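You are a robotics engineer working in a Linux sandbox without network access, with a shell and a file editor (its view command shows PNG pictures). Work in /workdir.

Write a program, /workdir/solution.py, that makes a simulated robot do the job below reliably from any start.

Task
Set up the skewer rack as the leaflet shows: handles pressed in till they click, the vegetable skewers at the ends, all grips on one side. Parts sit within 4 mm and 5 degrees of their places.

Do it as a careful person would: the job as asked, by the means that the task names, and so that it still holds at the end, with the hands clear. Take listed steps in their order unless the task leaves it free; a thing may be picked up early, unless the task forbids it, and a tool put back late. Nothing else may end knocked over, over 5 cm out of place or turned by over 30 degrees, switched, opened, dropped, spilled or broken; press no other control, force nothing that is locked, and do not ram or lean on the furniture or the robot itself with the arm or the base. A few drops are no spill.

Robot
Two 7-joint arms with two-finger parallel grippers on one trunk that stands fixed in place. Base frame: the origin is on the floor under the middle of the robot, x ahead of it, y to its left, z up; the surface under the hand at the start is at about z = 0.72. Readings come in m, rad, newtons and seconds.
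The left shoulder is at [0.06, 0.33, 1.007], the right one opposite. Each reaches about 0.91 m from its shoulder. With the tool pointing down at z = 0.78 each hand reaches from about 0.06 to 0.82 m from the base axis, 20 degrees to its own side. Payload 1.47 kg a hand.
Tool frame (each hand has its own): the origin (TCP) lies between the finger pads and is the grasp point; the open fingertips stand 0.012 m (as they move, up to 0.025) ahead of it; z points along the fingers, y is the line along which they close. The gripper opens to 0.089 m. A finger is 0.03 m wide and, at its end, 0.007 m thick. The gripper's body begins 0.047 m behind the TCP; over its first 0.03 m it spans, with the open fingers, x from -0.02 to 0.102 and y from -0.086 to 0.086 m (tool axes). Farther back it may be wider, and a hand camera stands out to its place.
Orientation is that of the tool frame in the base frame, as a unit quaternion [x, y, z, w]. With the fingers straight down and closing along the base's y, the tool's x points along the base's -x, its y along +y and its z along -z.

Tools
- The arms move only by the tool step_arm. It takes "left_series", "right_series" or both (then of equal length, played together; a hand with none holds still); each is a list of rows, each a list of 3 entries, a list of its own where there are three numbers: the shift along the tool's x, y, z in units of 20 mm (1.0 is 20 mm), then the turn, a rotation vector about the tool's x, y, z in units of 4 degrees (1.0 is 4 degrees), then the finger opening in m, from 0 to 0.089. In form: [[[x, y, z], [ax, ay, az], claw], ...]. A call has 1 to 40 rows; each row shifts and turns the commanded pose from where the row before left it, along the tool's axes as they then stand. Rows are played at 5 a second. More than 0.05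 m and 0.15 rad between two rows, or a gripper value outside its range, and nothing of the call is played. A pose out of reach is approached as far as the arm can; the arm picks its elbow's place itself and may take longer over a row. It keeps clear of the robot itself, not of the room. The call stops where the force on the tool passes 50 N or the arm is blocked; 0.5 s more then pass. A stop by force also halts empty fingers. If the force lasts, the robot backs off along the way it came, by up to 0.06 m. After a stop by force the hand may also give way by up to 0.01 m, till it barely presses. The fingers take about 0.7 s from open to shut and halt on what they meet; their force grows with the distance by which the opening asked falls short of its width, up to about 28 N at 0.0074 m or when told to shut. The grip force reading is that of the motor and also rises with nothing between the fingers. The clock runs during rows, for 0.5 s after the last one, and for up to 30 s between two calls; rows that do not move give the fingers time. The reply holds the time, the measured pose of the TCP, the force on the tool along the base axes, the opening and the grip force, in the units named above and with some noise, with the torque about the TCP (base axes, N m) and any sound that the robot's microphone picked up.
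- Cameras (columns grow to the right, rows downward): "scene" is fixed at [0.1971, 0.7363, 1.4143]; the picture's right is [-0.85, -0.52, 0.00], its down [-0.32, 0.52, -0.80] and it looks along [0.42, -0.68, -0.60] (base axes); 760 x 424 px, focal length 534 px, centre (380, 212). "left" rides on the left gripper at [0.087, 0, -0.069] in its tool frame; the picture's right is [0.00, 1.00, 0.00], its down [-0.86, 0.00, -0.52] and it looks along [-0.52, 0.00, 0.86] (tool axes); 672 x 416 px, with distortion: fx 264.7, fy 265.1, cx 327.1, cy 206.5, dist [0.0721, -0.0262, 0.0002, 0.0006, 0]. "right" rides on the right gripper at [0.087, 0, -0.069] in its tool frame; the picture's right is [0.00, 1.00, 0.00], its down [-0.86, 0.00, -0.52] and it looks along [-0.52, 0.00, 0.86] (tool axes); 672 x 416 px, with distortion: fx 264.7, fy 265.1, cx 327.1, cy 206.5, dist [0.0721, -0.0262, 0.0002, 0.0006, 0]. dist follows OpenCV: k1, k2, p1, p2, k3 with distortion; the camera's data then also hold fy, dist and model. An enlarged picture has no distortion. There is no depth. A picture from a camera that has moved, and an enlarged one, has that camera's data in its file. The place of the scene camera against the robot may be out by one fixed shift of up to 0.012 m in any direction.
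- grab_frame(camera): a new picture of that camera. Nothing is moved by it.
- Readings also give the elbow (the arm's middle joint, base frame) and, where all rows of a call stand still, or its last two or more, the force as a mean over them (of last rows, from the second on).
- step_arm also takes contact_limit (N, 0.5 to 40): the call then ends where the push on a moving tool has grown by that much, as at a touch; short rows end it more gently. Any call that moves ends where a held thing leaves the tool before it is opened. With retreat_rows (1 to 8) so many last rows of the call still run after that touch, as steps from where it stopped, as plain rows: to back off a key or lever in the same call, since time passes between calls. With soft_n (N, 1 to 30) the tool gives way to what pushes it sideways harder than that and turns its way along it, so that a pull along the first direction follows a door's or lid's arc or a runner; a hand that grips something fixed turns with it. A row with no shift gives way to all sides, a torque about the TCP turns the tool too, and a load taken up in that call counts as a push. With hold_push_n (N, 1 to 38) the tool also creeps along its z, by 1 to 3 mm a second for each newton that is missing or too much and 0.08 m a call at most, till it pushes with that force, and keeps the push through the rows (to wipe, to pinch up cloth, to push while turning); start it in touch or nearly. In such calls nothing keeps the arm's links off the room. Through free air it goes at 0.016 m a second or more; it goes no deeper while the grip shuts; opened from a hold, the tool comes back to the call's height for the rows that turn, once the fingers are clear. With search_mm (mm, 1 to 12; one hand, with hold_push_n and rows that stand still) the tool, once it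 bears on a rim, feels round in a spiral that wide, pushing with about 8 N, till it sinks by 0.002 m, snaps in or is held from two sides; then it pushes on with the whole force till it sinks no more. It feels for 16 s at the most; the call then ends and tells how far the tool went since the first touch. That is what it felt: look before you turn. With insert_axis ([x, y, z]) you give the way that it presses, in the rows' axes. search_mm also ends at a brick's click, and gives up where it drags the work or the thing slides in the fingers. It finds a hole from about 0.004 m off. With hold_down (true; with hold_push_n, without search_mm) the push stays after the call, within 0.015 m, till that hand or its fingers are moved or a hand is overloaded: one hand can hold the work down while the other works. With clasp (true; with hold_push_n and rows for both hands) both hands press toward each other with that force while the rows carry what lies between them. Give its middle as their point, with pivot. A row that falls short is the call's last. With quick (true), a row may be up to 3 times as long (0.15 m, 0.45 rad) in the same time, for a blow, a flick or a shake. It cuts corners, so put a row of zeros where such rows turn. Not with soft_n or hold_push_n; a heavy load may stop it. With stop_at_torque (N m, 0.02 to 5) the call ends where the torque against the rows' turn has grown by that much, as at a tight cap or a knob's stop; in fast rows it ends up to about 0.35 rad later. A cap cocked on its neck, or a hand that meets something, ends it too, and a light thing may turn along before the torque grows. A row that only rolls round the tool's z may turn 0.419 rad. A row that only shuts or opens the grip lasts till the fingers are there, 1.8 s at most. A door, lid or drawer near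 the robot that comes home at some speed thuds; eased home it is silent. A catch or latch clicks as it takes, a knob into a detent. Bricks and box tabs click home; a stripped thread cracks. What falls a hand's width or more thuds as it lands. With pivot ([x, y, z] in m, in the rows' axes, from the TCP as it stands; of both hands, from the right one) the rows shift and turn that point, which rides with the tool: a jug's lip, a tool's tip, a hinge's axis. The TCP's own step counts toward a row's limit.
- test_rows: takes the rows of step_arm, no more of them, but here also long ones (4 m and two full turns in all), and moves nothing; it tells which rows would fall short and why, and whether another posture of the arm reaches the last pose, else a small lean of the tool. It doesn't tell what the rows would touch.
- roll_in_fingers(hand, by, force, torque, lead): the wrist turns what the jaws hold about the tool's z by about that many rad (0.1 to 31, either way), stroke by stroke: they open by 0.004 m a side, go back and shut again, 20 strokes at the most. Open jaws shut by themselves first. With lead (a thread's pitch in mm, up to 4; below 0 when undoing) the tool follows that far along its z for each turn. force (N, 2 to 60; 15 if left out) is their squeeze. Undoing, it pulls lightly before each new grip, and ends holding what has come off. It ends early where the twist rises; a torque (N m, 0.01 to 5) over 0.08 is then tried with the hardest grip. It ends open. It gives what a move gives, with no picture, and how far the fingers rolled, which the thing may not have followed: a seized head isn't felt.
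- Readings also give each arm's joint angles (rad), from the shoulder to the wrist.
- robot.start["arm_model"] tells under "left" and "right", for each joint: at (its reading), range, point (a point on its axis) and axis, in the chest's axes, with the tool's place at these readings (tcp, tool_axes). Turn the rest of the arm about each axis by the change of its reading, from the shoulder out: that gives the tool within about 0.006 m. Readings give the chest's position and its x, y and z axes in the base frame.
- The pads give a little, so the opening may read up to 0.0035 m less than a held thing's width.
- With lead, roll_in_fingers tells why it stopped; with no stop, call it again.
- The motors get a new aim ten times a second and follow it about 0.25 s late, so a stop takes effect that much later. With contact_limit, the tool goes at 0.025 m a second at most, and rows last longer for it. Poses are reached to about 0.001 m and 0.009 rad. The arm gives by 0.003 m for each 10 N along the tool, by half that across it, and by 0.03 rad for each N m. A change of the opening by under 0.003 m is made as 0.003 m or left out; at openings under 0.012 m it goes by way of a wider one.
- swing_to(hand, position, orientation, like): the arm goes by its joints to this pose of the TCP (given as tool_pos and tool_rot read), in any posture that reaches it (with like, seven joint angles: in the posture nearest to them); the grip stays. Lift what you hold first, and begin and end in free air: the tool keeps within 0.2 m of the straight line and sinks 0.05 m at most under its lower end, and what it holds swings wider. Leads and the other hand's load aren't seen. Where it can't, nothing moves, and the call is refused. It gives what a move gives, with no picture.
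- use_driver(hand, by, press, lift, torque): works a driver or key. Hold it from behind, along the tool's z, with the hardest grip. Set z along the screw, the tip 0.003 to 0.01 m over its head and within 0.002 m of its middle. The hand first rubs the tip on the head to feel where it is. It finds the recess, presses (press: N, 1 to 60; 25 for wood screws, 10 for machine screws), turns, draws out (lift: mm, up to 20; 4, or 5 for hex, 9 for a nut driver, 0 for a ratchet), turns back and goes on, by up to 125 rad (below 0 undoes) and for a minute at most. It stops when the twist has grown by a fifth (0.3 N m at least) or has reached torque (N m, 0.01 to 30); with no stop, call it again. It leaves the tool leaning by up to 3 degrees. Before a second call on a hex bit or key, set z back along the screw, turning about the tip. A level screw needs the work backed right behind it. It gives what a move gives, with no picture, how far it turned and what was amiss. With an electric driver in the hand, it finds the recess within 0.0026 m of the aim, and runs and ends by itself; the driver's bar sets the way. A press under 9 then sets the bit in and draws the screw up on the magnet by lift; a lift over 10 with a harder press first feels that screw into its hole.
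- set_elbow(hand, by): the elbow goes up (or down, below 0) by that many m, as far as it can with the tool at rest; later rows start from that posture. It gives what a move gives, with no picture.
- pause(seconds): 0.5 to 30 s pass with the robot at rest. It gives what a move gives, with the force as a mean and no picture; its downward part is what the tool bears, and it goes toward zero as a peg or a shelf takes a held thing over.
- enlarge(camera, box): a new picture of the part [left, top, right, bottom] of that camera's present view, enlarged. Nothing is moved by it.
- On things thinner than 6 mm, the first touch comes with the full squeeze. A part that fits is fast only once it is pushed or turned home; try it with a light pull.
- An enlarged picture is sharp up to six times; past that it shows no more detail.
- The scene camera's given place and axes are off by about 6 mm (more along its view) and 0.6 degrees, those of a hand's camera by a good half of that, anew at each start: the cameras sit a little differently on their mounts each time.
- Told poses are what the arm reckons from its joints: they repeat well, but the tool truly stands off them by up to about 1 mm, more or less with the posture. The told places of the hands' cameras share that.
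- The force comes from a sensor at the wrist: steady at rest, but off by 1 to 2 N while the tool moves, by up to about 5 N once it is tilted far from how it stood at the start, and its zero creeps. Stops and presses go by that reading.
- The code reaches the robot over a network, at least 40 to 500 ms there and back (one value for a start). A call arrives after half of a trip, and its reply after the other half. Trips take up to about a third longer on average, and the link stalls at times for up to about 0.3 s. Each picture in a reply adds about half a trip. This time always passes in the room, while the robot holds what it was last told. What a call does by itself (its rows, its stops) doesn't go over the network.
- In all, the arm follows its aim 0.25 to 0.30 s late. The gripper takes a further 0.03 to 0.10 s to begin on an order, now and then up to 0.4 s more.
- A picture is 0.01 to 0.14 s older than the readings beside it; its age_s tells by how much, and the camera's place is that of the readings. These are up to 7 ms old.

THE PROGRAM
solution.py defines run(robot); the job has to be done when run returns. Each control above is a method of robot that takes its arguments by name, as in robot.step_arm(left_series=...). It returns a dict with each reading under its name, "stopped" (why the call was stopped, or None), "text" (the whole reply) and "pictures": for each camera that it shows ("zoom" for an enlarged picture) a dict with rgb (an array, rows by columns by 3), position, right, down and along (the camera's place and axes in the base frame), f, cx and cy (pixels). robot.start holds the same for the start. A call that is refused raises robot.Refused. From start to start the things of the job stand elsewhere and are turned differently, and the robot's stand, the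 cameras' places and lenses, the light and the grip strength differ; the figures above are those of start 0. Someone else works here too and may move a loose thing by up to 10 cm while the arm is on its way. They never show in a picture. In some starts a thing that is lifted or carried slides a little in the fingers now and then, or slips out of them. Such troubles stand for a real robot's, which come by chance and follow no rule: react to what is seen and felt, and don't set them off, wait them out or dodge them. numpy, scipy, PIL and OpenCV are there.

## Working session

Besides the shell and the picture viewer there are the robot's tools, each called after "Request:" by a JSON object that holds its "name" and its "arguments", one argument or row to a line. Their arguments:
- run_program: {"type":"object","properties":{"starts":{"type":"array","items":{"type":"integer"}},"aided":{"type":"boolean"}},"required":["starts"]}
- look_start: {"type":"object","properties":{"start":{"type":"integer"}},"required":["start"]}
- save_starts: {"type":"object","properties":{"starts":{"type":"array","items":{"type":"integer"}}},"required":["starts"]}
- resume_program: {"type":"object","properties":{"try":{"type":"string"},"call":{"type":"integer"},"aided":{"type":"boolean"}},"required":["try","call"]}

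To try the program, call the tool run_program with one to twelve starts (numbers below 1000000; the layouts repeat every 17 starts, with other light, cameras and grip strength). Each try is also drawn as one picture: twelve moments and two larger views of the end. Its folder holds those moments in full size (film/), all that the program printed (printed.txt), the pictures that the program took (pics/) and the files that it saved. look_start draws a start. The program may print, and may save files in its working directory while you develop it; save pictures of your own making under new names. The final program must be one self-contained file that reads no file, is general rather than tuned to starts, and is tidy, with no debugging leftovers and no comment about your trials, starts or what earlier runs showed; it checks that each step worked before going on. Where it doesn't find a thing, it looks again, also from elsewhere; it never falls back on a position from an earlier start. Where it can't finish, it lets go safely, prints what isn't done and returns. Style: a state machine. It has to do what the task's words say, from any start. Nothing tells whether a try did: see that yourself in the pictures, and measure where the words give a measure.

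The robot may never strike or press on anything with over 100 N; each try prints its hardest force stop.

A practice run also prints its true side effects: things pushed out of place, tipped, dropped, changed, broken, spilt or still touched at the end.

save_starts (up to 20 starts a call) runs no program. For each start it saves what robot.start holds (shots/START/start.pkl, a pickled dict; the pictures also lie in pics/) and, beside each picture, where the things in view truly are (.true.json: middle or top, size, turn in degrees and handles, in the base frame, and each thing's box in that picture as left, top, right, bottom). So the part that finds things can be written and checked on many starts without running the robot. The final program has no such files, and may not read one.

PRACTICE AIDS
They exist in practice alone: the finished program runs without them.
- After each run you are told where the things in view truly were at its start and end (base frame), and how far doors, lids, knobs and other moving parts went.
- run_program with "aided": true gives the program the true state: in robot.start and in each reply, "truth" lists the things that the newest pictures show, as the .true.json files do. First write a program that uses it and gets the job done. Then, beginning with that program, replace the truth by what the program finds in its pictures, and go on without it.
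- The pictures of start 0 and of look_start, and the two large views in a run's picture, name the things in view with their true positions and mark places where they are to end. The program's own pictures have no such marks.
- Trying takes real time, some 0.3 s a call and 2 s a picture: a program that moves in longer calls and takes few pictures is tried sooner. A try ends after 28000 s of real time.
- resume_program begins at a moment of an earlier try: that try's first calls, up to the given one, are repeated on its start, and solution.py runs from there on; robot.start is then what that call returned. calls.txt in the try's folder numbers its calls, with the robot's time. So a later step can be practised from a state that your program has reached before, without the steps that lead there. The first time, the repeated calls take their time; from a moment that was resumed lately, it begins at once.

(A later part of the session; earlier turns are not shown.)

```bash
cd /workdir; grep -n -E "swing_to|pause|test_rows" runs/038_start225/calls.txt | tail -12; ls runs/038_start225/pics | tail -50 | tr '\n' ' '; echo; ls runs/038_start225/film; grep -n "def recover" -A48 solution.py | sed -n 1,90p
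```

```text
122:122 237.8 s test_rows
159:159 317.9 s test_rows
196:196 408.9 s test_rows
221:221 459.5 s test_rows
245:245 506.5 s test_rows
277:277 667.1 s test_rows
303:303 721.1 s test_rows
332:332 777.9 s test_rows
360:360 831.8 s test_rows
381:381 891.2 s test_rows
392:392 914.7 s test_rows
429:429 1098.3 s test_rows
428_zoom.json 428_zoom.png 430_zoom.json 430_zoom.png 432_zoom.json 432_zoom.png 437_zoom.json 437_zoom.png 442_zoom.json 442_zoom.png 443_zoom.json 443_zoom.png 456_zoom.json 456_zoom.png 459_zoom.json 459_zoom.png 461_zoom.json 461_zoom.png 463_zoom.json 463_zoom.png 465_zoom.json 465_zoom.png 467_zoom.json 467_zoom.png 470_zoom.json 470_zoom.png 472_zoom.json 472_zoom.png 474_zoom.json 474_zoom.png 476_zoom.json 476_zoom.png 488_zoom.json 488_zoom.png 492_zoom.json 492_zoom.png 493_zoom.json 493_zoom.png 499_zoom.json 499_zoom.png 500_zoom.json 500_zoom.png 504_zoom.json 504_zoom.png 507_zoom.json 507_zoom.png 509_zoom.json 509_zoom.png 511_zoom.json 511_zoom.png 
00_0s.png
01_39s.png
02_80s.png
03_120s.png
04_172s.png
05_245s.png
06_385s.png
07_532s.png
08_723s.png
09_850s.png
10_997s.png
11_1182s.png
1834:    def recover(self):
1835-        """Keeps a part that is still held, or else clears the hand; then takes stock of the rack."""
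1836-        worker = self.worker
1837-        if self.held is not None and not self.is_holding():
1838-            self.part.fallen, self.part.lost = True, apply(worker.pose @ self.held, self.part.model.middle)
1839-            self.take(None)
1840-        if self.held is not None:
1841-            self.bench.park(worker.other)
1842-            self.fumbles += 1
1843-            if self.fumbles % 2 == 0 and self.part.kind in SKEWERS and self.part.origin is not None:
1844-                return self.put_back
1845-        elif worker is not None and worker.pose[2, 3] < CLEAR_HEIGHT + 0.06:
1846-            worker.grip(worker.opening or min(worker.width + 0.016, WIDE_OPEN))
1847-            worker.rise(0.11)
1848-        return self.survey
1849-
1850-    def put_back(self):
1851-        """Lays a badly held skewer back where it first lay, along an arc about its tip, which may hang down."""
1852-        worker, part = self.worker, self.part
1853-        hold = pose(roll=-np.arctan(self.hold[2, 1] / self.hold[1, 1])) @ self.hold
1854-        sags = np.linspace(65 * DEG, 0, 8)
1855-        arc = [part.origin @ pose(x=SKEWER_TIP * (1 - np.cos(sag)), z=SKEWER_TIP * np.sin(sag)) @ hold for sag in sags]
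1856-        if worker.sign * part.origin[1, 3] < -FAR_SIDE or not worker.can_go(*arc):
1857-            return self.survey
1858-        worker.rise(max(0.03, arc[0][2, 3] - worker.pose[2, 3]))
1859-        worker.go(arc[0], stride=0.02, slack=0.04)
1860-        worker.play(worker.rows(arc[1:], 0.005), contact_limit=6)
1861-        worker.grip(self.handling.release)
1862-        self.take(None)
1863-        part.pose, part.fallen, self.surveyed = part.origin, True, False
1864-        worker.rise(0.11)
1865-        return self.survey
1866-
1867-    def give_up(self):
1868-        """Sets a part that is still held down where it came from, or else right below the hand."""
1869-        worker = self.worker
1870-        for go_back in (True, False):
1871-            try:
1872-                if self.is_holding():
1873-                    if go_back:
1874-                        self.bench.make_way(worker, self.part.pose)
1875-                        worker.travel(raised(self.part.pose @ inverse(self.held), 0.03), stride=0.03)
1876-                    worker.feel(raised(worker.pose, TABLE - worker.pose[2, 3]), 5)
1877-                    worker.grip(self.handling.release)
1878-                    self.take(None)
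1879-                    worker.rise(0.11)
1880-            except (Setback, self.refusal) as trouble:
1881-                print(f"give_up: {trouble}")
1882-        return self.finish
```

```bash
cd /workdir; python - <<'E'
from PIL import Image, ImageDraw
names=[432,437,442,443,456,459,470,476,488,492,493,499,500,504,507,511]
W,H=400,280
sheet=Image.new('RGB',(4*W,4*H))
for i,n in enumerate(names):
    im=Image.open(f'runs/038_start225/pics/{n}_zoom.png').convert('RGB'); im.thumbnail((W,H))
    ImageDraw.Draw(im).text((4,4),str(n),fill=(255,255,0))
    sheet.paste(im,((i%4)*W,(i//4)*H))
sheet.save('dev/sheet225.png')
E
sed -n 375,456p runs/038_start225/calls.txt | awk '{printf "%s:%s:%s ", $1,$2,$4}'
```

```text
375:872.8:step_arm 376:873.2:enlarge 377:880.3:step_arm 378:880.8:enlarge 379:887.8:step_arm 380:888.2:enlarge 381:891.2:test_rows 382:895.1:step_arm 383:898.3:step_arm 384:898.8:enlarge 385:902.7:step_arm 386:904.1:step_arm 387:906.1:step_arm 388:907.4:step_arm 389:907.9:enlarge 390:908.6:enlarge 391:914.3:step_arm 392:914.7:test_rows 393:917.0:step_arm 394:918.4:step_arm 395:922.8:step_arm 396:931.9:step_arm 397:936.5:step_arm 398:937.9:step_arm 399:940.1:step_arm 400:942.1:step_arm 401:945.6:step_arm 402:946.1:enlarge 403:955.1:step_arm 404:960.3:step_arm 405:960.8:enlarge 406:968.0:step_arm 407:968.6:enlarge 408:975.8:step_arm 409:976.3:enlarge 410:985.8:step_arm 411:986.2:enlarge 412:991.3:step_arm 413:991.8:enlarge 414:996.9:step_arm 415:997.4:enlarge 416:1034.6:step_arm 417:1035.1:enlarge 418:1040.2:step_arm 419:1040.6:enlarge 420:1045.7:step_arm 421:1046.2:enlarge 422:1081.5:step_arm 423:1085.3:step_arm 424:1086.7:step_arm 425:1089.4:step_arm 426:1091.0:step_arm 427:1093.0:step_arm 428:1097.7:step_arm 429:1098.3:test_rows 430:1103.4:step_arm 431:1106.6:step_arm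 432:1107.1:enlarge 433:1114.9:step_arm 434:1116.9:step_arm 435:1118.2:step_arm 436:1118.6:enlarge 437:1119.3:enlarge 438:1121.4:step_arm 439:1124.7:step_arm 440:1126.3:step_arm 441:1128.6:step_arm 442:1130.2:step_arm 443:1130.7:enlarge 444:1131.4:enlarge 445:1134.9:step_arm 446:1140.9:step_arm 447:1141.4:enlarge 448:1151.1:step_arm 449:1154.5:step_arm 450:1155.0:enlarge 451:1162.7:step_arm 452:1163.2:enlarge 453:1170.7:step_arm 454:1171.2:enlarge 455:1175.8:step_arm 456:1181.5:step_arm 
```

View /workdir/dev/sheet225.png

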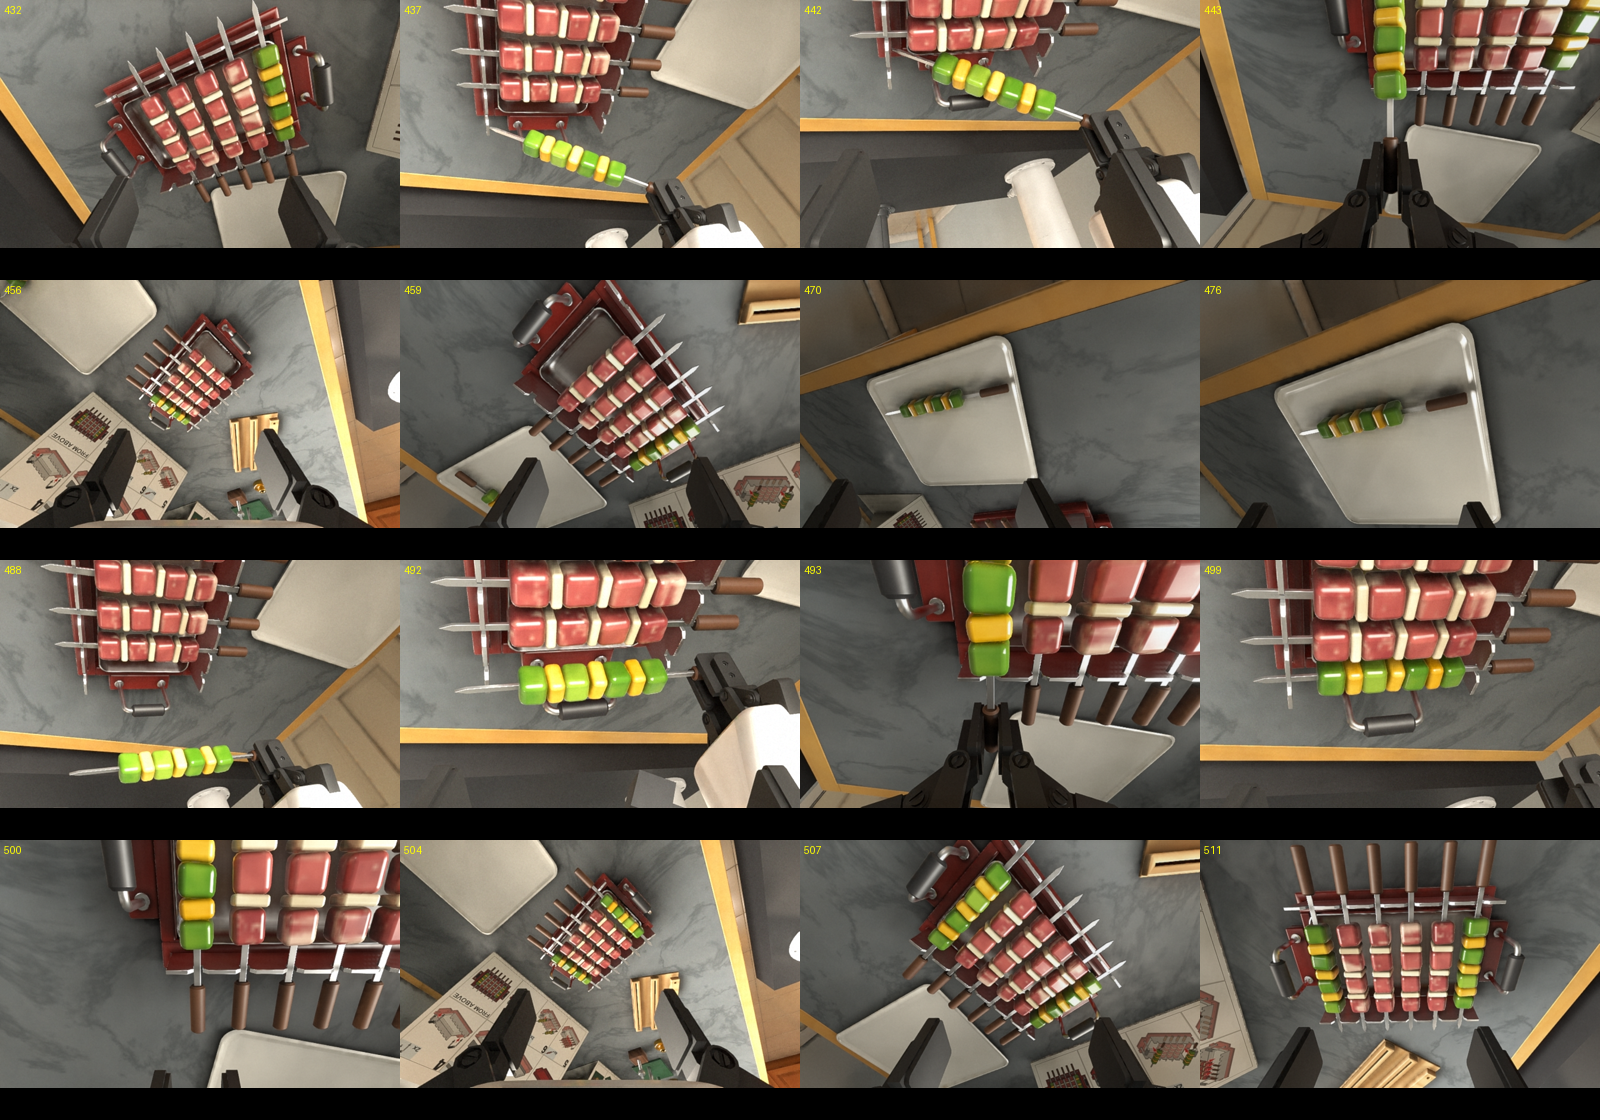

